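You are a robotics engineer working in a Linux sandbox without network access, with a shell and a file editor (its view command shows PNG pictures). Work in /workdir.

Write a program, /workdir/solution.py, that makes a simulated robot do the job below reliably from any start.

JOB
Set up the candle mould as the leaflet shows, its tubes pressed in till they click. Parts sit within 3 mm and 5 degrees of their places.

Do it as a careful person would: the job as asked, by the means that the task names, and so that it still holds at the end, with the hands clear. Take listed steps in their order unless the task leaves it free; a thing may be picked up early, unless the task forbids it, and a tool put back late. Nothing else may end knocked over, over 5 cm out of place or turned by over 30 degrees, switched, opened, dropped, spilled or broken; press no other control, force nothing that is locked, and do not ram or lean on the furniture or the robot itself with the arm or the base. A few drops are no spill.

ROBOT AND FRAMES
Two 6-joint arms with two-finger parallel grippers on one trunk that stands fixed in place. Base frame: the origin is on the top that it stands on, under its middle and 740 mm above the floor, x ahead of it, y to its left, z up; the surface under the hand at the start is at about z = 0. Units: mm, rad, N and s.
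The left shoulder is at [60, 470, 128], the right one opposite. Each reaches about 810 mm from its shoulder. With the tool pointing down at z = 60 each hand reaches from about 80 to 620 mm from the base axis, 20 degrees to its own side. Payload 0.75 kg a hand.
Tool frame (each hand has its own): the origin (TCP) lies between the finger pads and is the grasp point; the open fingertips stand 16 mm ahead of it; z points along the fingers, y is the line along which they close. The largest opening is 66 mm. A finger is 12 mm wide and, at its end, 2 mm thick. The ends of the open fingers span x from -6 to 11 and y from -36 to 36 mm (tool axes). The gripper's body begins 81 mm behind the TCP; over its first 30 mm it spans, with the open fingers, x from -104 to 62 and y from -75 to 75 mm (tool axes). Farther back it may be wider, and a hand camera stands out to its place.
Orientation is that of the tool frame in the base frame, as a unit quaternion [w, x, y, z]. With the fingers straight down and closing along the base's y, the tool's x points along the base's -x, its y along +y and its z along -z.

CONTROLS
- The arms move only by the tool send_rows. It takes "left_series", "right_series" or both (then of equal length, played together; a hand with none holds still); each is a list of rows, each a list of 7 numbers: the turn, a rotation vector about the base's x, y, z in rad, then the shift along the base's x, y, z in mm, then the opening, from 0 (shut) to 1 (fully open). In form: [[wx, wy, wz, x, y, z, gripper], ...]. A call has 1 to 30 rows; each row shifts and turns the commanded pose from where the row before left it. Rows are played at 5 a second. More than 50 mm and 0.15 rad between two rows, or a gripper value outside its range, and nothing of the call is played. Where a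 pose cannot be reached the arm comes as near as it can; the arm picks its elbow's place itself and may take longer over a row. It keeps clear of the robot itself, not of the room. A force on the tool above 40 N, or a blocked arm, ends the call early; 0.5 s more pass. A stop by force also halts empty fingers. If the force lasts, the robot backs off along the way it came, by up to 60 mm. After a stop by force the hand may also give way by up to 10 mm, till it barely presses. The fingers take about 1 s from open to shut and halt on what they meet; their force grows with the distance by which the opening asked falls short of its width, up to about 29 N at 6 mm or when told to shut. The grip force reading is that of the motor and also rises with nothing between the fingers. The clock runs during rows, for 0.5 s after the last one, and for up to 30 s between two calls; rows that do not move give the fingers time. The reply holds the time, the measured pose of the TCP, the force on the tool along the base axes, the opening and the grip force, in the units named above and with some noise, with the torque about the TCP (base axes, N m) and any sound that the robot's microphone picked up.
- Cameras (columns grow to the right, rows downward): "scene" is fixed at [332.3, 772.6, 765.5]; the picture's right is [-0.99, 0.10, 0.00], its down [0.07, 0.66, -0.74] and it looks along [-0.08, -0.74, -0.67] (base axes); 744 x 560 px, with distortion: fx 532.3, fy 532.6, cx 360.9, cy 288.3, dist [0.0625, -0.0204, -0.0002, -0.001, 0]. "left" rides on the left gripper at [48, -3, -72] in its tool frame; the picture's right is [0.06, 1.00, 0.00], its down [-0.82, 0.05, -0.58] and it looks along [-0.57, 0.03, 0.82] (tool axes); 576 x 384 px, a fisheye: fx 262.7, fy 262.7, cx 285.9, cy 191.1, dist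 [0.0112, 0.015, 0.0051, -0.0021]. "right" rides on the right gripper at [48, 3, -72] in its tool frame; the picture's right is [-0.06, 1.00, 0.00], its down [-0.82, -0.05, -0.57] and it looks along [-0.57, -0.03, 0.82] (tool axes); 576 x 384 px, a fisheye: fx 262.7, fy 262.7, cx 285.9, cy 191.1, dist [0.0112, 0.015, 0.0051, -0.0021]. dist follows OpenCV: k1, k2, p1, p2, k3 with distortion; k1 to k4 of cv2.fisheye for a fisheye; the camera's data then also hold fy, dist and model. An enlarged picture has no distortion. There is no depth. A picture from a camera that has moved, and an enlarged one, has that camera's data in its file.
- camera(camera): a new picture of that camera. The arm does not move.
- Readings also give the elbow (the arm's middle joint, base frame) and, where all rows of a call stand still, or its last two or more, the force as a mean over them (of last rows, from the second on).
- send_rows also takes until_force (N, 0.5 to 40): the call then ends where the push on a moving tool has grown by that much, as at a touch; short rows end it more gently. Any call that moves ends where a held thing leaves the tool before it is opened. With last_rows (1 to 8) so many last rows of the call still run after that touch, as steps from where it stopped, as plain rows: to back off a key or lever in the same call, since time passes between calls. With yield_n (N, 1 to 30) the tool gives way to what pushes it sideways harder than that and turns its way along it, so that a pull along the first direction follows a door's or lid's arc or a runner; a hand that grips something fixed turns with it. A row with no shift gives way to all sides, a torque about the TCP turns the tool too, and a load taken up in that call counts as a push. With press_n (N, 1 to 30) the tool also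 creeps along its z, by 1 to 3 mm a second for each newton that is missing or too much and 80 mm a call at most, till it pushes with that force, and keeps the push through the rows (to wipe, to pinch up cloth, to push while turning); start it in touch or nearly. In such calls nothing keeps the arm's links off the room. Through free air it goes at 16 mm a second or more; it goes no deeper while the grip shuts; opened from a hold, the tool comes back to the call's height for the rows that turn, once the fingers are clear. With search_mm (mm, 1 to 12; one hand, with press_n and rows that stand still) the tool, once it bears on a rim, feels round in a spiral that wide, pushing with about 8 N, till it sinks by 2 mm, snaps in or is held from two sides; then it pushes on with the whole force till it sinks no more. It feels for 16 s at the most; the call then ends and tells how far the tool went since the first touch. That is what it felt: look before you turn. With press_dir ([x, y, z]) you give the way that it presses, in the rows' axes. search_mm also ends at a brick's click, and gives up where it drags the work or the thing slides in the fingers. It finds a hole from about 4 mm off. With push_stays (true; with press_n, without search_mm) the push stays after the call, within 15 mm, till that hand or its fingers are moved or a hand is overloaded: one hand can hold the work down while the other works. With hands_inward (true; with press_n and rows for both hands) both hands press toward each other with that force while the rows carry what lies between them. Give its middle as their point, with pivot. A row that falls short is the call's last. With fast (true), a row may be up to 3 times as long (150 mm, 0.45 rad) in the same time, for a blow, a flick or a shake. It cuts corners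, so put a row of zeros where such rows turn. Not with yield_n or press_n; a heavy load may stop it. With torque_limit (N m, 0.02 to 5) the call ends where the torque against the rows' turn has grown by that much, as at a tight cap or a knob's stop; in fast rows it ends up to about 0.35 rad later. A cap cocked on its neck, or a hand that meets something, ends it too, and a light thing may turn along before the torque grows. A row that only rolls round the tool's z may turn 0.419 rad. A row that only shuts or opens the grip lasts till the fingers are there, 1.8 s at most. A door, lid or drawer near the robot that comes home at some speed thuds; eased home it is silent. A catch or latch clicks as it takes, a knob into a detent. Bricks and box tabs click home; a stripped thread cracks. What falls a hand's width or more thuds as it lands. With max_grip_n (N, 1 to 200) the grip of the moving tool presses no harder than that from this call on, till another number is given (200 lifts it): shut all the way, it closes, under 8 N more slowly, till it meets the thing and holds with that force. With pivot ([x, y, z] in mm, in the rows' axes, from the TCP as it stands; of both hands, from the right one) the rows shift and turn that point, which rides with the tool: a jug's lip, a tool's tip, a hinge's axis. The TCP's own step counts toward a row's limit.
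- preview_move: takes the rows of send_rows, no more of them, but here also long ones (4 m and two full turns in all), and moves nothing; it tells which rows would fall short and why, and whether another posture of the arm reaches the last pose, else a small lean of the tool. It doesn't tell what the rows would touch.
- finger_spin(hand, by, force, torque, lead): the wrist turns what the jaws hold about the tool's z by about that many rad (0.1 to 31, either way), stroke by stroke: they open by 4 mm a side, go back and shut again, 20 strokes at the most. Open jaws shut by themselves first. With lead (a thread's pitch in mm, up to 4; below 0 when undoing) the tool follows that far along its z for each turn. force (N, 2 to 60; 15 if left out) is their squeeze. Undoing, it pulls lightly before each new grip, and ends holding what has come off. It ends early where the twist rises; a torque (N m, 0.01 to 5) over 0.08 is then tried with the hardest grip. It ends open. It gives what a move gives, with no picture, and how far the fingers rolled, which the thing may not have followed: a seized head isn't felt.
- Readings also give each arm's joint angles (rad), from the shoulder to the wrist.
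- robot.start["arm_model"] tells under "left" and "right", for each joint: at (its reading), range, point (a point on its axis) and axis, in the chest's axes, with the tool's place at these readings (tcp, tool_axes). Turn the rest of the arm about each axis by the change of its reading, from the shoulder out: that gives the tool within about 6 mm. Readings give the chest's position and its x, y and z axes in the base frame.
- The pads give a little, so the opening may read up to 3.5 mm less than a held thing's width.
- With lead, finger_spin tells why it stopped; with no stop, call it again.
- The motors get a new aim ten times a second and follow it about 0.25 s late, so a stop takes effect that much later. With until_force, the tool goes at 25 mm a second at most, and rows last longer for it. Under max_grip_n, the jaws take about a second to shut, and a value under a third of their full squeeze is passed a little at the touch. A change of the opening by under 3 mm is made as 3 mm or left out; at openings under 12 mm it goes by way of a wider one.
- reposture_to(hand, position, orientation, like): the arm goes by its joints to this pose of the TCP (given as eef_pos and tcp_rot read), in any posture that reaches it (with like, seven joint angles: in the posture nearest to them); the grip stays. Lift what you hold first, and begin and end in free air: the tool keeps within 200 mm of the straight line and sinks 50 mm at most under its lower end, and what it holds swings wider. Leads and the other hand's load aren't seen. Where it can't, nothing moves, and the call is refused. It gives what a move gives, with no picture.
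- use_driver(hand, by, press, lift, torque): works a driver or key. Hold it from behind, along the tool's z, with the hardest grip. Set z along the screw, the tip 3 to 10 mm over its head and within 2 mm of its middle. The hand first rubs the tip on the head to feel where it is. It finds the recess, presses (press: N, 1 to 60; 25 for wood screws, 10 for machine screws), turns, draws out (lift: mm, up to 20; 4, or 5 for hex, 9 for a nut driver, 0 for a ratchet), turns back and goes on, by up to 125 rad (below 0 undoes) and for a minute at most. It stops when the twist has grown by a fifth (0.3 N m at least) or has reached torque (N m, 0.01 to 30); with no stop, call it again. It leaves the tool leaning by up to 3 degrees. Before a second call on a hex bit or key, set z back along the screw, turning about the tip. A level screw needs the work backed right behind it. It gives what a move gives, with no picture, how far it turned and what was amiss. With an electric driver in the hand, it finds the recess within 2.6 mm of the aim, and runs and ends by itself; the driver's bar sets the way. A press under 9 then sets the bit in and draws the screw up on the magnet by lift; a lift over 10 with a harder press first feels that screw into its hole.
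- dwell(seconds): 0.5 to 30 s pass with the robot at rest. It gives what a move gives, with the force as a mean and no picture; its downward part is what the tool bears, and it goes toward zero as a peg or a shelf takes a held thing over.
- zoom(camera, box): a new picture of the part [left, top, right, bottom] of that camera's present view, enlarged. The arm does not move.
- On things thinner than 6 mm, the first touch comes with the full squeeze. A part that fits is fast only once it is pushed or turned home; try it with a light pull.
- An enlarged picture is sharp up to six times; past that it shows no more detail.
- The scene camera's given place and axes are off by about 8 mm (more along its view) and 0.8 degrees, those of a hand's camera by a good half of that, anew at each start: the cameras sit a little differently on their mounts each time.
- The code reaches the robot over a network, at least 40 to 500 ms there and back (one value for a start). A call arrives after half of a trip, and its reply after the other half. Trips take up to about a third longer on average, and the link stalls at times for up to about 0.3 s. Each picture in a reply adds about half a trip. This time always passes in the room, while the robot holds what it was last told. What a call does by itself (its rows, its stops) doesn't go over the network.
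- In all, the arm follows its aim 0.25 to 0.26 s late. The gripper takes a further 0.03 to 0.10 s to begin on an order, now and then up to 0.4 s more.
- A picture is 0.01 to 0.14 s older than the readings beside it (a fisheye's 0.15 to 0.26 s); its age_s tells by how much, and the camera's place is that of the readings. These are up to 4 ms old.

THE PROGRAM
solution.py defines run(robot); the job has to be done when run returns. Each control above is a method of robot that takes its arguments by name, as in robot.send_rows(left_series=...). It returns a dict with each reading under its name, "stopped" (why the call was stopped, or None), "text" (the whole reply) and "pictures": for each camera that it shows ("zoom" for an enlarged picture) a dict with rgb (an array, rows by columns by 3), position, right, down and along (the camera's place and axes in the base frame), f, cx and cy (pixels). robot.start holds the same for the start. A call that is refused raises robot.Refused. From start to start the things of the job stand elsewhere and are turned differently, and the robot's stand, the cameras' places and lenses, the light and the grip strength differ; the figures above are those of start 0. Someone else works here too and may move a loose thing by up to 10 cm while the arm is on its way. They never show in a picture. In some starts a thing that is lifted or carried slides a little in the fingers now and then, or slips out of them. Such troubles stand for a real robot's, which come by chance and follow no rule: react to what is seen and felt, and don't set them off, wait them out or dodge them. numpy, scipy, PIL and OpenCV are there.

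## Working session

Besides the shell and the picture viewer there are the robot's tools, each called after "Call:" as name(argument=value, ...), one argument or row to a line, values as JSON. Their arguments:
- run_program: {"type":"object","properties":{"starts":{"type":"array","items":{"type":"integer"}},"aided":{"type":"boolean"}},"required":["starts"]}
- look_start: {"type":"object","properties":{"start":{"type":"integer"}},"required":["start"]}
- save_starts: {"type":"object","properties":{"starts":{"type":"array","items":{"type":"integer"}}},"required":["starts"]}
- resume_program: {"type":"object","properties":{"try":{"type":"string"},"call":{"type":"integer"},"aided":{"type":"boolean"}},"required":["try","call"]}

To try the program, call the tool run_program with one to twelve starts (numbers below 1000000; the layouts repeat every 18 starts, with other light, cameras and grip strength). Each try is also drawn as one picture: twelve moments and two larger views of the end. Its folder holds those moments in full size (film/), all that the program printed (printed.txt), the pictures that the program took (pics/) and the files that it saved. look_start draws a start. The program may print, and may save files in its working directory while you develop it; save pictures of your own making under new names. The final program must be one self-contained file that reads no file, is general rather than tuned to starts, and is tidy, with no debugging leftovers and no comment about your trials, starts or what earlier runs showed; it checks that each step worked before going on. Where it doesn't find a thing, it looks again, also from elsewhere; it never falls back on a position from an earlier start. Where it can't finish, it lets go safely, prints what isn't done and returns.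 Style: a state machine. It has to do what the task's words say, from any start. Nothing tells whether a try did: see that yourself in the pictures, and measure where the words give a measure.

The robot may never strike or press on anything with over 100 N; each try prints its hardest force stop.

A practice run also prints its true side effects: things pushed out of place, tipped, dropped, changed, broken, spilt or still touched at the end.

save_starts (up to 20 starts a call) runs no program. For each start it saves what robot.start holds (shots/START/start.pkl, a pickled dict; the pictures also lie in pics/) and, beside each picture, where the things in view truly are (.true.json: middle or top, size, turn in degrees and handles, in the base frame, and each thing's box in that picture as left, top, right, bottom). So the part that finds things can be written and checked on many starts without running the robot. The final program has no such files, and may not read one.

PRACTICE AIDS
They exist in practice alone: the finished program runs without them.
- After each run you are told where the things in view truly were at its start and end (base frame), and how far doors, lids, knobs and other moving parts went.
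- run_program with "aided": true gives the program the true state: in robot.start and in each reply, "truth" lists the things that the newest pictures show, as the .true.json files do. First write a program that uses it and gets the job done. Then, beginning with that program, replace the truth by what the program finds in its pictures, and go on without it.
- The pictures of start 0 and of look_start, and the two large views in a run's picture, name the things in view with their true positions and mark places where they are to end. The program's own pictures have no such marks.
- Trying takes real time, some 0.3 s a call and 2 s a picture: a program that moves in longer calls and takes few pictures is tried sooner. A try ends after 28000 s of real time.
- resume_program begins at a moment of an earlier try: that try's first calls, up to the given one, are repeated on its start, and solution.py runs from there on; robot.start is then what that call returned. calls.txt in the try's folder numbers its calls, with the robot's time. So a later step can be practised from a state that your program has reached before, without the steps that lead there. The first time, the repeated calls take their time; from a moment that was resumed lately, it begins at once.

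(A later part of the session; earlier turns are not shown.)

```bash
cd /workdir; cat src/a_geom.py src/b_shape.py src/c_parts.py
```

```text
import itertools
from dataclasses import dataclass, field

import cv2
import numpy as np
from scipy.optimize import least_squares
from scipy.spatial import ConvexHull
from scipy.spatial.transform import Rotation

X, Y, Z = np.eye(3)
DEG = np.pi / 180


# ------------------------------------------------------------------ poses (4 x 4 matrices, mm)

def unit(v):
    v = np.asarray(v, float)
    return v / np.maximum(np.linalg.norm(v, axis=-1, keepdims=True), 1e-12)


def wrap(angle):
    return (angle + np.pi) % (2 * np.pi) - np.pi


def rot(vector):
    return cv2.Rodrigues(np.asarray(vector, float))[0]


def rotvec(matrix):
    return Rotation.from_matrix(matrix[:3, :3]).as_rotvec()


def spin(axis, angles):
    """Turns about axis 0, 1 or 2, one for each angle."""
    angles = np.asarray(angles, float)
    i, j = (axis + 1) % 3, (axis + 2) % 3
    out = np.zeros(angles.shape + (3, 3))
    out[..., axis, axis] = 1
    out[..., i, i] = out[..., j, j] = np.cos(angles)
    out[..., j, i] = np.sin(angles)
    out[..., i, j] = -out[..., j, i]
    return out


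def pose(place=(0, 0, 0), turn=None):
    place, turn = np.asarray(place, float), np.eye(3) if turn is None else turn
    out = np.zeros(np.broadcast_shapes(place.shape[:-1], turn.shape[:-2]) + (4, 4))
    out[..., :3, :3], out[..., :3, 3], out[..., 3, 3] = turn, place, 1
    return out


def flat_pose(x, y, yaw, z=0.0):
    return pose((x, y, z), rot(Z * yaw))


def inv(T):
    return pose(-T[:3, :3].T @ T[:3, 3], T[:3, :3].T)


def apply(T, points):
    points = np.asarray(points, float) @ np.swapaxes(T[..., :3, :3], -1, -2)
    return points + (T[:3, 3] if T.ndim == 2 else T[..., None, :3, 3])


def shifted(T, shift):
    return pose(T[..., :3, 3] + shift, T[..., :3, :3])


def twisted(T, twist):
    """T turned about its own origin and shifted, both along the outer axes."""
    return pose(T[:3, 3] + twist[3:], rot(twist[:3]) @ T[:3, :3])


def twist_between(A, B):
    return np.r_[rotvec(B[:3, :3] @ A[:3, :3].T), B[:3, 3] - A[:3, 3]]


def yaw_of(v):
    return np.arctan2(v[1], v[0])


def angle_between(a, b):
    return np.arccos(np.clip(unit(a) @ unit(b), -1, 1))


def turn_onto(a, b):
    return rot(unit(np.cross(a, b)) * angle_between(a, b))


def slides(*directions):
    """Ways in which a pose may be off, as twists of one standard deviation."""
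    return np.array([np.r_[0, 0, 0, d] for d in directions], float)


def turns(T, pivot, *axes):
    return np.array([np.r_[a, np.cross(a, T[:3, 3] - pivot)] for a in axes], float)


# ------------------------------------------------------------------ shapes

@dataclass
class Solid:
    """An upright box or cylinder, with round holes (x, y, radius) right through it."""
    lo: np.ndarray
    hi: np.ndarray
    round: bool = False
    holes: tuple = ()

    def blocks(self, points, eye):
        """Which of the points does it hide from the eye?"""
        lo, hi = self.lo + 0.2, self.hi - 0.2
        way = eye - points
        way = np.where(np.abs(way) < 1e-9, 1e-9, way)
        a, b = (lo - points) / way, (hi - points) / way
        enter = np.maximum(np.minimum(a, b).max(1), 0)
        leave = np.minimum(np.maximum(a, b).min(1), 1)

        def through(x, y, radius):
            p, d = points[:, :2] - (x, y), way[:, :2]
            dd = (d * d).sum(1)
            middle = -(p * d).sum(1) / dd
            half = middle ** 2 - ((p * p).sum(1) - radius ** 2) / dd
            half = np.where(half > 0, np.sqrt(np.abs(half)), -1)
            return middle - half, middle + half

        if self.round:
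            a, b = through(*(lo + hi)[:2] / 2, (hi[0] - lo[0]) / 2)
            enter, leave = np.maximum(enter, a), np.minimum(leave, b)
        hidden = leave > enter
        for x, y, radius in self.holes:
            a, b = through(x, y, radius + 0.2)
            hidden &= ~((a <= enter) & (b >= leave))
        return hidden

    def distance(self, points):
        gap = np.abs(points - (self.lo + self.hi) / 2) - (self.hi - self.lo) / 2
        if self.round:
            side = np.linalg.norm(points[..., :2] - (self.lo + self.hi)[:2] / 2, axis=-1)
            gap = np.stack([side - (self.hi[0] - self.lo[0]) / 2, gap[..., 2]], -1)
        return np.linalg.norm(np.maximum(gap, 0), axis=-1) + np.minimum(gap.max(-1), 0)


class Hull:
    """The convex solid around some points."""

    def __init__(self, corners):
        self.planes = np.unique(ConvexHull(corners).equations.round(6), axis=0)
        self.lo, self.hi = np.min(corners, 0), np.max(corners, 0)

    def blocks(self, points, eye):
        height = points @ self.planes[:, :3].T + self.planes[:, 3] + 0.2
        slope = (eye - points) @ self.planes[:, :3].T
        meet = -height / np.where(np.abs(slope) < 1e-9, 1e-9, slope)
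        enter = np.where(slope < -1e-9, meet, 0).max(1, initial=0)
        return np.where(slope < -1e-9, 1, meet).min(1, initial=1) > enter

    def distance(self, points):
        return (points @ self.planes[:, :3].T + self.planes[:, 3]).max(-1)


class Shape:
    """A rigid thing: solids that hide and collide, and the edges that a picture shows of it."""

    def __init__(self, step=3.0):
        self.step, self.solids, self.barrels = step, [], []
        self.points, self.tangents = np.zeros((0, 3)), np.zeros((0, 3))

    def _edge(self, points, tangents):
        self.points = np.vstack([self.points, points])
        self.tangents = np.vstack([self.tangents, np.broadcast_to(tangents, points.shape)])
        return self

    def line(self, *corners):
        for a, b in zip(np.array(corners[:-1], float), np.array(corners[1:], float)):
            n = max(2, int(np.linalg.norm(b - a) / self.step))
            self._edge(a + np.outer((np.arange(n) + 0.5) / n, b - a), unit(b - a))
        return self

    def circle(self, x, radius, z, count=None):
        count = count or max(14, int(2 * np.pi * radius / (0.8 * self.step)))
        a = np.arange(count) * 2 * np.pi / count
        c, s = np.cos(a), np.sin(a)
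        return self._edge(np.c_[x + radius * c, radius * s, z + 0 * a], np.c_[-s, c, 0 * a])

    def rectangle(self, x0, x1, y0, y1, z):
        return self.line((x0, y0, z), (x1, y0, z), (x1, y1, z), (x0, y1, z), (x0, y0, z))

    def box(self, xs, ys, zs, holes=(), edges="top foot posts"):
        lo, hi = np.sort(np.array([xs, ys, zs], float)).T
        self.solids.append(Solid(lo, hi, False, holes))
        for name, z in (("top", hi[2]), ("foot", lo[2])):
            if name in edges:
                self.rectangle(lo[0], hi[0], lo[1], hi[1], z)
        if "posts" in edges:
            for x, y in itertools.product(xs, ys):
                self.line((x, y, lo[2]), (x, y, hi[2]))
        return self

    def cylinder(self, x, radius, zs, bore=None, edges="top foot sides"):
        holes = ((x, 0, bore),) if bore else ()
        self.solids.append(Solid(np.array([x - radius, -radius, zs[0]]),
                                 np.array([x + radius, radius, zs[1]]), True, holes))
        for name, z in (("top", zs[1]), ("foot", zs[0])):
            if name in edges:
                self.circle(x, radius, z)
        if "sides" in edges:
            self.barrels.append((x, radius, zs))
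        return self

    def hull(self, corners):
        self.solids.append(Hull(corners))
        return self

    def joined(self, *placed):
        """A new shape: this one with others set into it, each given as (shape, shift)."""
        out = Shape(self.step)
        for shape, shift in ((self, (0, 0, 0)), *placed):
            x, y, z = shift = np.array(shift, float)
            out._edge(shape.points + shift, shape.tangents)
            out.barrels += [(bx + x, r, (z0 + z, z1 + z)) for bx, r, (z0, z1) in shape.barrels]
            out.solids += [Solid(s.lo + shift, s.hi + shift, s.round,
                                 tuple((hx + x, hy + y, r) for hx, hy, r in s.holes))
                           for s in shape.solids]
        return out

    def outline(self, eye):
        """Edge points and their directions, with the barrels' sides as seen from the eye."""
        points, tangents = [self.points], [self.tangents]
        for x, radius, (z0, z1) in self.barrels:
            out = eye[:2] - (x, 0)
            if np.linalg.norm(out) < radius * 1.05:
                continue
            n = max(2, int((z1 - z0) / self.step))
            z = z0 + (np.arange(n) + 0.5) / n * (z1 - z0)
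            for side in (-1, 1):
                a = yaw_of(out) + side * np.arccos(radius / np.linalg.norm(out))
                points.append(np.c_[0 * z + x + radius * np.cos(a), 0 * z + radius * np.sin(a), z])
                tangents.append(np.tile(Z, (n, 1)))
        return np.vstack(points), np.vstack(tangents)

    def bounds(self):
        """The centre and radius of a ball around it."""
        lo, hi = np.min([s.lo for s in self.solids], 0), np.max([s.hi for s in self.solids], 0)
        return (lo + hi) / 2, np.linalg.norm(hi - lo) / 2

    def blocks(self, points, eye):
        hidden = np.zeros(len(points), bool)
        for solid in self.solids:
            hidden |= solid.blocks(points, eye)
        return hidden

    def distance(self, points):
        return np.min([solid.distance(points) for solid in self.solids], axis=0)

    def room_for(self, centres, radii, far=60.0):
        """For each row of balls, the least gap between it and the shape, up to far."""
        middle, reach = self.bounds()
        near = np.linalg.norm(centres - middle, axis=-1) - radii < reach + far
        gaps = np.full(near.shape, far)
        gaps[near] = self.distance(centres[near]) - np.broadcast_to(radii, near.shape)[near]
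        return np.minimum(gaps.min(-1), far)


# ------------------------------------------------------------------ the mould and its surroundings

SLOTS = (-60.0, 0.0, 60.0)      # sockets and holes, along the x of the base, pan, bar and blocks
SOCKET_FLOOR, SOCKET_RIM = 20.0, 35.7
TUBE_LENGTH, FLANGE_TOP = 120.0, 114.0
SADDLE_FLOOR, SADDLE_TOP = 14.5, 24.5
BAR_HEIGHT = 17.7
PIN_SHAFT, PIN_LENGTH = 130.0, 148.0
PIN_BLOCK_TOP, PIN_IN_BLOCK = 50.0, 5.5
ROUND = ("tube", "pin")


def both(a):
    return -a, a


def base_shape():
    shape = Shape().box(both(104.7), both(42.1), (0, 18.2), edges="top")
    shape.rectangle(*both(104.9), *both(41.9), 1.1)
    shape.box(both(125), both(10), (0, 4), edges="")
    for x in SLOTS:
        shape.cylinder(x, 17.9, (SOCKET_FLOOR, SOCKET_RIM), bore=13.15)
        shape.circle(x, 14.7, SOCKET_RIM).circle(x, 13.15, SOCKET_RIM - 1.9)
    return shape


def tube_shape():
    shape = Shape(2.5).cylinder(0, 12.95, (2, 110), edges="sides").circle(0, 12.4, 0.3)
    shape.cylinder(0, 16.35, (110, FLANGE_TOP))
    shape.cylinder(0, 12.0, (FLANGE_TOP, TUBE_LENGTH - 0.5), bore=9.5, edges="")
    return shape.circle(0, 11.5, TUBE_LENGTH).circle(0, 9.5, TUBE_LENGTH)


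def pan_shape():
    shape = Shape(2.5).box(both(95), both(26.45), (0, 3), [(x, 0, 13.6) for x in SLOTS], "foot")
    for x in SLOTS:
        shape.circle(x, 13.6, 3)
    for k in (-1, 1):
        shape.box(both(93.5), (24.1 * k, 26.45 * k), (0, 15.75), edges="top")
        shape.box((93.5 * k, 95 * k), both(24), (0, 24.3), edges="top")
        shape.box((80 * k, 93.5 * k), both(13.1), (3, SADDLE_FLOOR), edges="")
        shape.line((80 * k, -8.4, SADDLE_FLOOR), (80 * k, 8.4, SADDLE_FLOOR))
        for j in (-1, 1):
            shape.box((80 * k, 93.5 * k), (8.4 * j, 13.1 * j), (3, SADDLE_TOP), edges="top")
    return shape


def bar_shape():
    shape = Shape(2.5).box(both(90.5), both(8.05), (0, BAR_HEIGHT), [(x, 0, 4.4) for x in SLOTS])
    for x in SLOTS:
        shape.circle(x, 4.4, BAR_HEIGHT).circle(x, 2.4, BAR_HEIGHT - 2.1)
    return shape


def pin_shape():
    shape = Shape(2.0).cylinder(0, 1.9, (3, PIN_SHAFT), edges="sides")
    shape.cylinder(0, 7.8, (PIN_SHAFT, PIN_LENGTH - 3), edges="foot sides")
    return shape.circle(0, 5.9, PIN_LENGTH)


def block_shape(length, height, hole):
    shape = Shape().box(both(length / 2), both(25), (0, height))
    for x in SLOTS:
        shape.circle(x, hole, height)
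    return shape


def leaflet_shape():
    side = ((-96.5, 0), (39, 265), (96.5, 0))
    shape = Shape(8).hull([(x, y, z) for x in both(210) for y, z in side])
    return shape.line(*[(x, *side[k]) for x, k in ((-210, 0), (210, 0), (210, 1), (-210, 1), (-210, 0))])


def finger_shape(gap):
    """Both fingers in the tool's axes, with the edges that the hand's own camera sees."""
    shape = Shape(1.0)
    sections = ((15.5, -1.5, 8.3, 0, 1.6), (-12, -11.6, 13.7, 2.7, 14), (-30, -18.2, 21, 4.5, 23),
                (-48, -25, 28, 6.3, 26), (-72, -18, 20, 7, 26))
    for k in (-1, 1):
        def at(x, y, z):
            return x, k * (gap / 2 + y), z
        shape.line(at(8.32, -0.06, 15.5), at(-1.55, -0.06, 15.5), at(-16.39, 4.06, -25))
        shape.line(at(8.32, 1.58, 15.5), at(13.67, 13.94, -12))
        shape.hull([at(x, y, z) for z, x0, x1, y0, y1 in sections for x in (x0, x1) for y in (y0, y1)])
    return shape.box((-20, 20), both(75), (-96, -72), edges="")


def hand_balls(gap):
    """Balls (x, y, z, radius) that fill the gripper, in the tool's axes; the bulky parts padded."""
    finger = [(x, y, z, r) for z, xs, y, r in (
        (14.7, (-0.8, 7.5), 0.9, 0.9), (8, (-2.3, 7.6), 2.8, 2.2), (0, (-3.6, 7.6), 5, 3.7),
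        (-10, (-5.5, 8), 7.8, 5.5), (-22, (-8, 10), 11.5, 8), (-38, (-13, 1, 16), 14.5, 12),
        (-58, (-10, 10), 15, 14)) for x in xs]
    body = [(x, y, -84, 18) for x in (-8, 8) for y in range(-63, 64, 21)]
    body += [(30, 0, -80, 13), (48, 0, -79, 18), (-15, 0, -112, 35), (-50, 0, -120, 22),
             (-88, 8, -112, 32), (-88, -8, -112, 32)]
    return np.array([(x, k * (gap / 2 + y), z, r) for k in (-1, 1) for x, y, z, r in finger] + body)


def ball_row(a, b, radius, count):
    return np.c_[np.linspace(a, b, count), np.full(count, radius)]


SHAPES = {"base": base_shape(), "tube": tube_shape(), "pan": pan_shape(), "bar": bar_shape(),
          "pin": pin_shape(), "tube block": block_shape(180, 22, 14),
          "pin block": block_shape(170, PIN_BLOCK_TOP, 3.3), "leaflet": leaflet_shape()}
SHAPES["stand"] = SHAPES["base"].joined(*[(SHAPES["tube"], (x, 0, SOCKET_FLOOR)) for x in SLOTS])
PART_BALLS = {
    "tube": np.vstack([ball_row((0, 0, 10), (0, 0, 95), 14, 7), [(0, 0, 108, 18)]]),
    "pan": np.vstack([ball_row((-84, y, 12), (84, y, 12), 15, 9) for y in both(14)]),
    "bar": ball_row((-83, 0, 9), (83, 0, 9), 11, 13),
    "pin": np.vstack([ball_row((0, 0, 3), (0, 0, 125), 5, 14), [(0, 0, 139, 11)]])}
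# How each thing can lie on the table, seen from a frame under its middle with x along it.
LYING_TUBE = pose((-60, 0, 12.95), spin(1, 88.2 * DEG))
RESTS = {kind: [np.eye(4)] for kind in SHAPES}
RESTS["tube"] = [LYING_TUBE, flat_pose(0, 0, np.pi) @ LYING_TUBE]
RESTS["pin"] = [pose((-74, 0, 1.9), spin(1, 87.4 * DEG))]
RESTS["pan"].append(pose(Z * SADDLE_TOP, spin(0, np.pi)))
RESTS["bar"] += [pose(Z * height / 2, spin(0, roll * DEG)) @ pose(-Z * BAR_HEIGHT / 2)
                 for roll, height in ((90, 16.1), (-90, 16.1), (180, BAR_HEIGHT))]
MAST = Shape().cylinder(0, 50, (0, 46), edges="").cylinder(0, 38, (0, 90), edges="").hull(
    [(x + 24 * np.cos(a), 24 * np.sin(a), z) for x, z in ((3, 60), (-170, 600))
     for a in np.arange(8) * np.pi / 4])
ARM_FOOT = Shape().cylinder(0, 108, (0, 20), edges="").cylinder(0, 66, (0, 150), edges="").box(
    (-190, 0), both(55), (0, 75), edges="")


@dataclass(eq=False)
class Thing:
    kind: str
    T: np.ndarray
    slot: float = None      # where along the base it has been set in; None while it is loose
    sure: bool = False      # has a close look told which way round it lies?

    @property
    def shape(self):
        return SHAPES[self.kind]

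    @property
    def upright(self):
        return self.T[2, 2] > 0.9

    @property
    def middle(self):
        return apply(self.T, Z * {"tube": TUBE_LENGTH / 2, "pin": PIN_LENGTH - 9}.get(self.kind, 10))
```

```bash
cd /workdir; cat src/e_arm.py
```

```text
# ------------------------------------------------------------------ the arms

UPPER_ARM, FOREARM, HAND = np.array([59.55, 0, 300.0]), 300.0, 199.7
# The wrist always bends the same way and the elbow stays bent, so no path meets a singular posture.
JOINT_LOW = np.array([-2.4, -1.4, 0.5, -2.95, 0.3, -2.95])
JOINT_HIGH = np.array([2.4, 1.15, 2.9, 2.95, 2.05, 2.95])
FULL_GAP = 66.0
DROOP = np.array([2.5, 2.2, 2.5, 4, 6, 60]) * 1e-3            # rad that a joint gives for each N m
STICTION = np.array([4.5, 2, 6.8, 6, 3.5, 6.5]) * 1e-3      # rad that it trails its aim unloaded
STICTION_LOAD = np.array([0, 1.5, 0.87, 0, 0, 0]) * 1e-3    # and for each N m on it


class Arm:
    """Kinematics of one arm. Joint angles q are true ones: the motors' readings plus offsets."""

    def __init__(self, name, start):
        self.name, self.side = name, 1 if name == "left" else -1
        self.shoulder = np.add(start["chest position"], start["arm_model"][name]["point"][1])
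        self.offset = np.zeros(6)
        self.lens = start["pictures"][name]
        self.read(start)
        self.given_mount = inv(self.reading) @ camera_pose(self.lens)
        self.mount = self.given_mount
        self.grip = min(self.gap / FULL_GAP, 1.0)
        self.holding = self.in_hand = None
        self.lag_error = np.zeros((6, 2))
        self.lag_doubt = np.tile(np.diag([3e-3, 1.5e-3]) ** 2, (6, 1, 1))
        self.lose_aim()

    def read(self, reply):
        w, x, y, z = reply[f"{self.name}_tcp_rot"]
        self.reading = pose(reply[f"{self.name}_eef_pos"], Rotation.from_quat([x, y, z, w]).as_matrix())
        self.motors = np.array(reply[f"{self.name}_joint angles"])[[0, 1, 3, 4, 5, 6]]
        self.motors[[0, 3, 5]] *= -self.side
        self.motors = self.motors_at(self.reading)
        self.gap = reply[f"{self.name}_opening"]

    def motors_at(self, reading):
        """The motors' angles, more finely than they are reported, where the pose tells them."""
        fine = self.solve(reading, limited=False)
        return fine if np.abs(fine - self.motors).max() < 0.03 else self.motors

    @property
    def q(self):
        return self.motors + self.offset

    @property
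    def tool(self):
        return self.chain(self.q)[0]

    def chain(self, q):
        """The tool's pose, the elbow, the wrist and the joints' axes."""
        q = np.moveaxis(np.asarray(q, float), -1, 0)
        waist = spin(2, q[0])
        fore = waist @ spin(1, q[1] + q[2])
        elbow = self.shoulder + waist @ spin(1, q[1]) @ UPPER_ARM
        wrist = elbow + FOREARM * fore[..., 2]
        rolled = fore @ spin(2, q[3])
        turn = rolled @ spin(1, q[4]) @ spin(2, q[5])
        axes = (waist[..., 2], waist[..., 1], waist[..., 1], fore[..., 2], rolled[..., 1], turn[..., 2])
        return pose(wrist + HAND * turn[..., 2], turn), elbow, wrist, np.stack(axes, -2)

    def solve(self, T, limited=True):
        """Joint angles for tool poses; NaN where there are none."""
        x, y, z = np.moveaxis(T[..., :3, 3] - HAND * T[..., :3, 2] - self.shoulder, -1, 0)
        upper, crook = np.linalg.norm(UPPER_ARM), np.arctan2(UPPER_ARM[0], UPPER_ARM[2])
        cos = (x * x + y * y + z * z - upper ** 2 - FOREARM ** 2) / (2 * upper * FOREARM)
        bend = np.arccos(np.where(np.abs(cos) < 1, cos, np.nan))
        lean = np.arctan2(np.hypot(x, y), z) - np.arctan2(FOREARM * np.sin(bend), upper + FOREARM * cos)
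        waist = np.arctan2(y, x)
        M = np.swapaxes(spin(2, waist) @ spin(1, lean + bend), -1, -2) @ T[..., :3, :3]
        q = np.stack([waist, lean - crook, bend + crook, np.arctan2(M[..., 1, 2], M[..., 0, 2]),
                      np.arccos(np.clip(M[..., 2, 2], -1, 1)), np.arctan2(M[..., 2, 1], -M[..., 2, 0])], -1)
        if limited:
            q = np.where(((q >= JOINT_LOW) & (q <= JOINT_HIGH)).all(-1, keepdims=True), q, np.nan)
        return q

    def torques(self, q, force, point, last=5):
        """N m about each joint, from a force (N) at a point of the link after joint `last`."""
        _, elbow, wrist, axes = self.chain(q)
        pivots = np.array([self.shoulder, self.shoulder, elbow, wrist, wrist, wrist])
        return (np.cross(point - pivots, force) * axes).sum(1) / 1000 * (np.arange(6) <= last)

    def lag(self, q, way):
        """How far the aim must lie from q for each joint to stop there when it comes that way."""
        tool, elbow, wrist, _ = self.chain(q)
        weights = ((7.8, 0.3 * self.shoulder + 0.7 * elbow, 1), (7.4, 0.45 * elbow + 0.55 * wrist, 2),
                   (8.8, apply(tool, (-10, 0, -115)), 5))
        load = sum(self.torques(q, -Z * weight, point, last) for weight, point, last in weights)
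        middle = self.lag_error[:, 0] - DROOP * load
        return middle + way * (STICTION + STICTION_LOAD * np.abs(load) + self.lag_error[:, 1])

    def learn_lag(self, aim, way, travel):
        """Improve the lag from where a free move ended (a small Kalman filter for each joint)."""
        miss = aim - self.motors - self.lag(self.q, way)
        if self.unsure:
            self.aim, self.unsure = self.aim - miss * np.abs(way), self.unsure - 1
            return
        for j in np.flatnonzero(way):
            doubt = self.lag_doubt[j] + np.diag([0.6e-3 + 3e-3 * min(travel, 1), 0.3e-3]) ** 2
            seen = np.array([1, way[j]])
            gain = doubt @ seen / (seen @ doubt @ seen + 0.8e-3 ** 2)
            self.lag_error[j] += gain * np.clip(miss[j], -0.02, 0.02)
            self.lag_doubt[j] = doubt - np.outer(gain, seen @ doubt)
        self.lag_error[:, 1] = np.clip(self.lag_error[:, 1], -0.7 * STICTION, 0.008)

    def lose_aim(self):
        """The robot has set its own aim, near where the tool is."""
        self.aim, self.unsure = self.motors + self.lag(self.q, 0), 2

    def balls(self, q, gap=None):
        """Centres and radii of balls that fill the gripper, then the wrist, forearm and upper arm."""
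        tool, elbow, wrist, _ = self.chain(q)
        hand = hand_balls(self.gap if gap is None else gap)
        links = [apply(tool, [(-8, 0, -150)])[..., 0, :], wrist]
        links += [wrist + (elbow - wrist) * t for t in np.linspace(0.15, 1, 7)]
        links += [elbow + (self.shoulder - elbow) * t for t in np.linspace(0.17, 0.85, 5)]
        centres = np.concatenate([apply(tool, hand[:, :3]), np.stack(links, -2)], -2)
        return centres, np.r_[hand[:, 3], 42, 45, np.full(12, 38)]


def ball_gaps(centres, radii, other_centres, other_radii):
    apart = np.linalg.norm(centres[..., :, None, :] - other_centres[..., None, :, :], axis=-1)
    return (apart - radii[:, None] - other_radii).min((-1, -2))


class Stopped(Exception):
    """A move ended early."""


class Rig:
    """The robot's two arms and cameras."""
    STILL = 6e-4    # rad: a joint that is this near its goal is left alone

    def __init__(self, robot):
        self.robot = robot
        self.arms = [Arm(name, robot.start) for name in ("left", "right")]
        self.heard = ""

    def other(self, arm):
        return self.arms[arm is self.arms[0]]

    def play(self, arm, aims, grip=None, **options):
        """Lead the motors' aim through these joint angles, one row for each where it can."""
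        arm.grip = arm.grip if grip is None else grip
        rows = []
        for aim in aims:
            turn = twist_between(arm.chain(arm.aim)[0], arm.chain(aim)[0])
            pieces = int(max(np.linalg.norm(turn[:3]) / 0.14, np.linalg.norm(turn[3:]) / 47)) + 1
            poses = arm.chain(np.linspace(arm.aim, aim, pieces + 1))[0]
            rows += [[*map(float, twist_between(a, b)), float(arm.grip)] for a, b in zip(poses, poses[1:])]
            arm.aim = np.array(aim)
        for chunk in np.array_split(rows, -(-len(rows) // 30)):
            reply = self.robot.send_rows(**{f"{arm.name}_series": chunk.tolist()}, **options)
            for each in self.arms:
                each.read(reply)
            self.heard += reply["text"]
            if reply["stopped"]:
                arm.lose_aim()
                raise Stopped(reply["stopped"])

    def follow(self, arm, path, free=True, rest=True, **options):
        """Move through joint angles, a row apart, aiming ahead by each joint's stiction."""
        start = last = arm.q
        way, aims = np.zeros(6), []
        for q in path:
            moving = np.abs(q - last) > self.STILL
            way, last = np.where(moving, np.sign(q - last), way), np.where(moving, q, last)
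            aims.append(q - arm.offset + arm.lag(q, way))
        ease = [path[-1] - arm.offset + arm.lag(path[-1], 0)] if rest else []
        self.play(arm, aims + aims[-1:] * 2 + ease, **options)
        if free:
            arm.learn_lag(aims[-1], way, np.abs(path[-1] - start).max())

    def travel(self, arm, corners, speed=36.0):
        """Move along straight pieces in joint space, starting and ending gently."""
        dense = np.vstack([np.linspace(a, b, 40, endpoint=False)
                           for a, b in zip([arm.q, *corners], corners)] + [corners[-1]])
        places = arm.chain(dense)[0][:, :3, 3]
        cost = np.maximum(np.linalg.norm(np.diff(places, axis=0), axis=1) / speed,
                          np.abs(np.diff(dense, axis=0)).max(1) / 0.11)
        clock = np.r_[0, np.cumsum(cost + 1e-9)]
        steps = np.arange(int(clock[-1]) + 3)
        pace = np.minimum(1, 0.4 * np.minimum(steps + 1, steps[::-1] + 0.7))
        times = np.cumsum(pace) / pace.sum() * clock[-1]
        self.follow(arm, np.array([np.interp(times, clock, joint) for joint in dense.T]).T)

    def line(self, arm, goal, speed=12.0, **options):
        """Move the tool straight to a pose."""
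        start = arm.tool
        move = twist_between(start, goal)
        count = int(max(np.linalg.norm(move[3:]) / speed, np.linalg.norm(move[:3]) / 0.06)) + 1
        path = arm.solve(np.array([twisted(start, move * (k + 1) / count) for k in range(count)]), False)
        if not np.abs(np.diff(np.vstack([arm.q, path]), axis=0)).max() < 0.6:
            raise Stopped("the arm cannot follow that line")
        self.follow(arm, path, **options)

    def settle(self, arm, goal, point=(0, 0, 0), within=0.5, tries=4):
        """Correct the pose till a point of the tool is where the goal puts it."""
        for _ in range(tries):
            off = np.linalg.norm(apply(arm.tool, point) - apply(goal, point))
            if off < within and np.linalg.norm(twist_between(arm.tool, goal)[:3]) < 0.5 * DEG:
                return
            self.line(arm, goal)

    def push(self, arm, goal, force, point, rows=6):
        """Aim so far beyond a pose that the soft joints press with about this force at the point."""
        q = arm.solve(goal, False)
        torque = arm.torques(q, force, point)
        aim = q - arm.offset + arm.lag(q, np.tanh(torque / 0.3)) + DROOP * torque
        self.play(arm, [*np.linspace(arm.aim, aim, rows + 1)[1:], aim, aim])

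    def relax(self, arm):
        """Stop pressing: aim at where the arm is."""
        self.play(arm, np.linspace(arm.aim, arm.motors + arm.lag(arm.q, 0), 4)[1:])

    def set_gap(self, arm, gap):
        if abs(gap / FULL_GAP - arm.grip) > 0.01:
            self.play(arm, [arm.aim] * 3, grip=gap / FULL_GAP)

    def view(self, arm, around=None):
        """The hand camera's whole picture, or an enlarged one that holds the points given."""
        if around is None:
            picture = self.robot.camera(camera=arm.name)["pictures"][arm.name]
        else:
            uv = lens_project(arm.lens, apply(inv(arm.tool @ arm.mount), around))
            size = np.array(arm.lens["rgb"].shape[1::-1])
            low, high = np.clip(uv.min(0) - 6, 0, size - 40), np.clip(uv.max(0) + 6, 40, size)
            box = [*np.minimum(low, high - 40), *np.maximum(high, low + 40)]
            picture = self.robot.zoom(camera=arm.name, box=[int(v) for v in box])["pictures"]["zoom"]
        view = View(picture)
        view.arm, view.gap, view.motors = arm, arm.gap, arm.motors_at(view.T @ inv(arm.given_mount))
        view.other_arm = self.other(arm).balls(self.other(arm).q)
        return place_view(view)


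def place_view(view):
    """Give a hand camera's view its pose, by the arm's present calibration."""
    view.tool = view.arm.chain(view.motors + view.arm.offset)[0]
    view.T = view.tool @ view.arm.mount
    view.fingers = (finger_shape(view.gap), view.tool)
    return view
```

```bash
cd /workdir; cat src/d_view.py src/f_room.py
```

```text
# ------------------------------------------------------------------ pictures

def lens_project(lens, points):
    """Pixels of points that are given in the camera's axes."""
    x, y, z = np.moveaxis(np.asarray(points, float), -1, 0)
    if lens.get("model") == "fisheye":
        r = np.hypot(x, y) + 1e-9
        t = np.arctan2(r, z)
        scale = t * np.polyval(np.r_[lens["dist"][::-1], 1], t * t) / r
    else:
        scale = 1 / np.maximum(z, 1e-3)
        if "dist" in lens:
            r2 = np.minimum((x * x + y * y) * scale ** 2, 1.5)
            scale = scale * (1 + r2 * (lens["dist"][0] + r2 * lens["dist"][1]))
    return np.stack([lens["f"] * x * scale + lens["cx"],
                     lens.get("fy", lens["f"]) * y * scale + lens["cy"]], -1)


def lens_rays(lens, pixels):
    """Unit vectors, in a hand camera's axes, toward what the pixels show."""
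    flat = (pixels - (lens["cx"], lens["cy"])) / lens["f"]
    if lens.get("model") != "fisheye":
        return unit(np.c_[flat, np.ones(len(flat))])
    t = np.linspace(0, 1.5, 60)
    t = np.interp(np.linalg.norm(flat, axis=1), t * np.polyval(np.r_[lens["dist"][::-1], 1], t * t), t)
    return np.c_[unit(flat) * np.sin(t)[:, None], np.cos(t)]


def camera_pose(picture):
    u, _, v = np.linalg.svd(np.array([picture[k] for k in ("right", "down", "along")], float).T)
    return pose(picture["position"], u @ v)


def sample(image, pixels, border=0):
    pixels = np.asarray(pixels, np.float32)
    if not pixels.size:
        return np.zeros(pixels.shape[:-1] + image.shape[2:], image.dtype)
    grid = pixels if pixels.ndim == 3 else pixels.reshape(1, -1, 2)
    out = cv2.remap(image, grid, None, cv2.INTER_LINEAR, borderValue=border)
    return out.reshape(pixels.shape[:-1] + image.shape[2:])


class View:
    """A picture, the best guess at its camera's pose, and the edges in it."""
    BINS = 8

    def __init__(self, picture, T=None):
        self.lens, self.rgb = picture, np.ascontiguousarray(picture["rgb"])
        self.T = camera_pose(picture) if T is None else T
        self._tensor = self._chamfer = self.free = self.colours = None

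    @property
    def eye(self):
        return self.T[:3, 3]

    def project(self, points):
        return lens_project(self.lens, apply(inv(self.T), points))

    def shows(self, points):
        uv = self.project(points)
        inside = ((uv > 3) & (uv < np.array(self.rgb.shape[1::-1]) - 4)).all(-1)
        return inside & ((np.asarray(points) - self.eye) @ self.T[:3, 2] > 5)

    @property
    def tensor(self):
        """Colour gradients as (xx, xy, yy), in units of the weakest step that counts as an edge."""
        if self._tensor is None:
            image = np.sqrt(cv2.GaussianBlur(self.rgb.astype(np.float32), (0, 0), 1.0) + 12)
            grey = image.mean(2, keepdims=True)
            image = grey + 2.2 * cv2.GaussianBlur(image - grey, (0, 0), 0.7)
            gx, gy = (cv2.Sobel(image, -1, *d, ksize=3) / 8 for d in ((1, 0), (0, 1)))
            tensor = np.dstack([(a * b).sum(2) for a, b in ((gx, gx), (gx, gy), (gy, gy))])
            grain = np.median(tensor[..., 0] + tensor[..., 2])
            self._tensor = tensor / max(3.5 * grain, 0.045 ** 2)
        return self._tensor

    @property
    def chamfer(self):
        """For each direction, how far every pixel is from an edge that faces that way."""
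        if self._chamfer is None:
            xx, xy, yy = np.moveaxis(self.tensor, 2, 0)
            facing = np.arctan2(2 * xy, xx - yy) / 2
            strength = 100 * np.sqrt(np.minimum(xx + yy, 9e4))
            gx, gy = ((strength * f(facing)).astype(np.int16) for f in (np.cos, np.sin))
            edges = cv2.Canny(gx, gy, 110, 220, L2gradient=True) > 0
            maps = []
            for k in range(self.BINS):
                near = np.abs(wrap(2 * (facing - k * np.pi / self.BINS))) < 1.8 * np.pi / self.BINS
                maps.append(cv2.distanceTransform((~(edges & near)).astype(np.uint8), cv2.DIST_L2, 3))
            self._chamfer = np.array(maps)
        return self._chamfer

    def edges_across(self, pixels, normals, reach, keep=5):
        """The offsets and weights of the clearest edges on each pixel's normal."""
        offsets = np.arange(-reach - 1, reach + 2)
        along = normals[:, ::-1] * (1, -1)
        line = pixels[:, None] + offsets[:, None] * normals[:, None]
        tensor = sum(sample(self.tensor, line + k * along[:, None]) for k in (-1.5, 0, 1.5)) / 3

        def power(n):
            return (tensor * np.c_[n[:, 0] ** 2, 2 * n[:, 0] * n[:, 1], n[:, 1] ** 2][:, None]).sum(2)

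        profile = np.sqrt(np.maximum(power(normals) - 2 * power(along), 0))
        a, b, c = profile[:, :-2], profile[:, 1:-1], profile[:, 2:]
        peak = np.where((b > a) & (b >= c) & (b > 0.7), b, 0)
        where = offsets[1:-1] + np.clip((a - c) / np.minimum(2 * (a - 2 * b + c), -1e-6), -0.5, 0.5)
        best = np.argsort(-peak, 1)[:, :keep]
        peak, where = np.take_along_axis(peak, best, 1), np.take_along_axis(where, best, 1)
        return where, peak / (peak + 2.0)


# ------------------------------------------------------------------ fitting a shape to edges

@dataclass
class Fit:
    T: np.ndarray
    score: float = 0.0      # the share of the visible outline that lies on edges
    count: int = 0          # outline points in view
    merit: float = -np.inf
    cov: np.ndarray = None  # of the twist

    @property
    def evidence(self):
        """Grows with the edges that it explains, and shrinks with those that it claims in vain."""
        return self.count * max(self.merit - 0.2, -1)

    def good(self, score=0.6, count=40):
        return self.score >= score and self.count >= count


class Outline:
    """The visible edge points of a shape in one view, and how they move with its pose."""

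    def __init__(self, view, shape, T, others=()):
        points, tangents = shape.outline(apply(inv(T), view.eye))
        keep = view.shows(apply(T, points))
        points, tangents = points[keep], tangents[keep] @ T[:3, :3].T
        points = apply(T, points)
        for other, place in ((shape, T), *others):
            back = inv(place)
            keep = ~other.blocks(apply(back, points), apply(back, view.eye))
            points, tangents = points[keep], tangents[keep]
        keep = np.abs((unit(points - view.eye) * tangents).sum(1)) < 0.985
        self.view, self.points, tangents = view, points[keep], tangents[keep]
        self.pixels = view.project(self.points)
        self.normals = unit(view.project(self.points + 0.1 * tangents) - self.pixels)[:, ::-1] * (1, -1)
        arms = self.points - T[:3, 3]
        moves = [np.cross(axis, arms) for axis in (X, Y, Z)] + [X, Y, Z]
        steps = [1e-4] * 3 + [1e-2] * 3
        self.motion = np.stack([(view.project(self.points + move * h) - self.pixels) / h
                                for move, h in zip(moves, steps)], -1)
        self.across = np.einsum("ni,nik->nk", self.normals, self.motion)


def search_starts(outline, ways, wanted):
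    """Try a grid over the ways that the pose may be off; give the best distinct matches."""
    pick = np.linspace(0, len(outline.pixels) - 1, min(len(outline.pixels), 160)).astype(int)
    motion = outline.motion[pick] @ ways.T
    _, spread, axes = np.linalg.svd(motion.reshape(-1, len(ways)), full_matrices=False)
    spread = spread / np.sqrt(len(pick))
    step = 3.0
    while np.prod(2 * np.round(2.6 * spread / step) + 1) > 16000:
        step *= 1.12
    halves = np.round(2.6 * spread / step).astype(int)
    grid = np.stack(np.meshgrid(*[np.arange(-n, n + 1) for n in halves], indexing="ij"), -1)
    grid = grid.reshape(-1, len(spread))
    guesses = (grid * step / np.maximum(spread, 1e-6)) @ axes
    keep = (guesses ** 2).sum(1) < 3.3 ** 2
    grid, guesses = grid[keep], guesses[keep]
    chamfer = outline.view.chamfer
    uv = outline.pixels[pick] + (guesses @ motion.reshape(-1, len(ways)).T).reshape(len(guesses), -1, 2)
    uv = np.clip(uv + 0.5, 0, np.array(chamfer.shape[:0:-1]) - 1).astype(np.int32)
    facing = np.round(yaw_of(outline.normals[pick].T) / np.pi * View.BINS).astype(int) % View.BINS
    near = np.maximum(1 - chamfer[facing, uv[..., 1], uv[..., 0]] / (1.3 * step + 1), 0)
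    merit = near.mean(1) - 0.004 * (guesses ** 2).sum(1)
    starts = []
    while len(starts) < wanted and merit.max() > 0.1:
        best = merit.argmax()
        starts.append(guesses[best])
        merit[np.abs(grid - grid[best]).max(1) <= 1] = 0
    return starts, step


def refine(views, shape, T0, ways, z, blur):
    """Pull the outline onto the edges. views: pairs of a view and what else stands in it."""
    for blur in (blur, max(1.6, blur / 2), 1.1, 0.9):
        T = twisted(T0, z @ ways)
        outlines = [Outline(view, shape, T, others) for view, others in views]
        outlines = [o for o in outlines if len(o.pixels)]
        if sum(len(o.pixels) for o in outlines) < 12:
            return Fit(T)
        found = [o.view.edges_across(o.pixels, o.normals, int(2.5 * blur + 3)) for o in outlines]
        where, weight = (np.vstack(part) for part in zip(*found))
        J = np.vstack([o.across for o in outlines]) @ ways.T
        step = np.zeros(len(ways))
        for width in np.geomspace(blur, max(0.9, blur / 2), 5):
            off = where - (J @ step)[:, None]
            belief = weight * np.exp(-off ** 2 / (2 * width ** 2))
            share = belief / (belief.sum(1, keepdims=True) + 0.12)
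            trust = 0.35 / width ** 2
            info = J.T @ (J * (trust * share.sum(1))[:, None]) + np.eye(len(ways))
            step += np.linalg.solve(info, trust * J.T @ (share * off).sum(1) - z - step)
        z = z + step
    off = np.abs(where - (J @ step)[:, None])
    hits = ((off < 1.5) & (weight > 0.3)).any(1)
    merit = (weight * np.exp(-off ** 2 / 3)).max(1).sum() / (len(hits) + 25) - 0.003 * z @ z
    return Fit(twisted(T0, z @ ways), hits.mean(), len(hits), merit, ways.T @ np.linalg.inv(info) @ ways)


def fit_shape(views, shape, T0, ways, tries=4):
    """The pose near T0 at which the shape's outline best matches the views."""
    outline = max((Outline(view, shape, T0, others) for view, others in views),
                  key=lambda o: len(o.pixels))
    if len(outline.pixels) < 12:
        return Fit(T0)
    starts, step = search_starts(outline, ways, tries)
    fits = [refine(views, shape, T0, ways, z, max(2.5, 0.9 * step)) for z in starts]
    return max(fits, key=lambda fit: fit.merit, default=Fit(T0))


# ------------------------------------------------------------------ keeping clear

TALLEST, SAFE_HEIGHT = 265.0, 160.0     # of anything on the table, and of the loose parts
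REARMOST = -250.0       # no part of an arm goes farther back than the robot itself stands
TABLE_TRUST = 8.0       # the fingers may come this much nearer to the table than to anything on it


class Room:
    """What stands on the table, and ways for an arm between it."""

    def __init__(self, rig):
        self.rig, self.things, self.table = rig, [], None
        self.fixed = [(MAST, np.eye(4))] + [(ARM_FOOT, pose(a.shoulder * (1, 1, 0))) for a in rig.arms]
        self.random = np.random.default_rng(0)

    def all(self, kind):
        return [thing for thing in self.things if thing.kind == kind]

    def one(self, kind):
        return next(iter(self.all(kind)), None)

    def scenery(self, *without):
        return [(thing.shape, thing.T) for thing in self.things if thing not in without]

    def overlaps(self, thing):
        """Would the thing stand inside another? Only pins stand in their block."""
        centre, radius = thing.shape.bounds()
        points = apply(thing.T, np.vstack([centre, centre + 0.8 * (thing.shape.points[::5] - centre)]))
        others = [t for t in self.things if {t.kind, thing.kind} != {"pin", "pin block"}]
        return any(shape.distance(apply(inv(T), points)).min() < -1.5 or np.linalg.norm(
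            apply(T, shape.bounds()[0]) - points[0]) < 15 for shape, T in self.fixed + [(t.shape, t.T) for t in others])

    def clearance(self, arm, q, gap=None, load=None, handled=None, floor=0.0, other_arm=True):
        """The least room (mm) around the arm in each posture.

        load: a part's kind and pose in the hand. handled: a thing that the fingers may touch.
        """
        q = np.asarray(q)
        out = np.full(q.shape[:-1], -np.inf)
        valid = ~np.isnan(q).any(-1)
        if not valid.any():
            return out
        centres, radii = arm.balls(q[valid], gap)
        links, link_radii = centres[:, -12:], radii[-12:]
        centres, radii = centres[:, :-5], radii[:-5]
        if load:
            balls = PART_BALLS[load[0]]
            carried = apply(arm.chain(q[valid])[0] @ load[1], balls[:, :3])
            centres, radii = np.concatenate([carried, centres], 1), np.r_[balls[:, 3], radii]
        bulky = radii > 12.5
        above = centres[..., 2] - radii - np.broadcast_to(floor, valid.shape)[valid][:, None]
        room = np.minimum((above + TABLE_TRUST * ~bulky).min(1), (links[..., 0] - link_radii).min(1) - REARMOST)
        for shape, T in self.fixed + self.scenery(arm.holding, handled):
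            room = np.minimum(room, shape.room_for(apply(inv(T), centres), radii))
        if handled:
            room = np.minimum(room, handled.shape.room_for(apply(inv(handled.T), centres[:, bulky]), radii[bulky]))
        bulky[-9:] = False
        room = np.minimum(room, 22 + ball_gaps(centres[:, bulky], radii[bulky], links[:, :7], link_radii[:7]))
        room = np.minimum(room, ball_gaps(centres[:, :-7], radii[:-7], links[:, 7:], link_radii[7:]))
        if other_arm:
            other = self.rig.other(arm)
            room = np.minimum(room, ball_gaps(centres, radii, *other.balls(other.q)) - 20)
        out[valid] = room
        return out

    def route(self, arm, goal, margin, floor):
        """Corners of a clear way in joint space, or None. Near its ends it may be as tight as they are."""
        load = (arm.holding.kind, arm.in_hand) if arm.holding else None
        ends = np.array([arm.q, goal])
        end_places = arm.chain(ends)[0][:, :3, 3]
        end_room = self.clearance(arm, ends, load=load)
        end_height = self.clearance(arm, ends, load=load, floor=floor)

        def clear(a, b):
            q = np.linspace(a, b, int(np.abs(b - a).max() / 0.035) + 3)
            apart = arm.chain(q)[0][:, None, :3, 3] - end_places
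            need = np.minimum(margin, (end_room - 2 + 0.2 * np.linalg.norm(apart, axis=-1)).min(1))
            height = np.minimum(0, (end_height - 3 + 0.6 * np.linalg.norm(apart[..., :2], axis=-1)).min(1))
            return (self.clearance(arm, q, load=load, floor=floor + height - need) >= need).all()

        def raised(q):
            tool = arm.chain(q)[0]
            inward = unit((arm.shoulder - tool[:3, 3]) * (1, 1, 0))
            lifts = [Z * up + inward * back for up in (40, 90, 150, 220) for back in (0, 40, 90)]
            found = arm.solve(shifted(tool, np.array(lifts)))
            return [q] + [p for p in found[~np.isnan(found).any(1)] if clear(q, p)]

        if clear(*ends):
            return [goal]
        starts, goals = raised(ends[0]), raised(goal)
        ways = [[a, b] for a in starts for b in goals]
        for _ in range(80):
            a, b = (side[self.random.integers(len(side))] for side in (starts, goals))
            via = (a + b) / 2 + self.random.normal((0, -0.4, 0, 0, 0, 0), (0.3, 0.3, 0.3, 0.6, 0.4, 0.6))
            ways.append([a, np.clip(via, JOINT_LOW, JOINT_HIGH), b])
        weights = np.array([3, 3, 2, 1, 1, 0.5])
        ways.sort(key=lambda way: np.linalg.norm(np.diff([ends[0], *way, goal], axis=0) * weights, axis=1).sum())
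        for way in ways:
            if all(clear(a, b) for a, b in zip(way, way[1:])):
                return [*way, goal]
        return None

    def go(self, arm, goal, floor=None):
        """Travel above the height of loose things where that can be done: they may have been moved."""
        floor = floor or (SAFE_HEIGHT if self.things else TALLEST)
        for margin, level in ((25, floor), (12, floor), (15, floor - 60), (8, floor - 110)):
            corners = self.route(arm, goal, margin, level)
            if corners:
                return self.rig.travel(arm, corners)
        raise Stopped("there is no clear way")

    def viewpoints(self, arm, eye, target, floor=0.0):
        """Postures that put the hand's camera at the eye, looking at the target."""
        camera = pose(eye, turn_onto(-Z, np.subtract(target, eye)) @ spin(0, np.pi))
        q = arm.solve(camera @ pose(turn=spin(2, np.arange(0, 360, 10) * DEG)) @ inv(arm.mount))
        return q[self.clearance(arm, q, floor=floor, other_arm=False) > 10]
```

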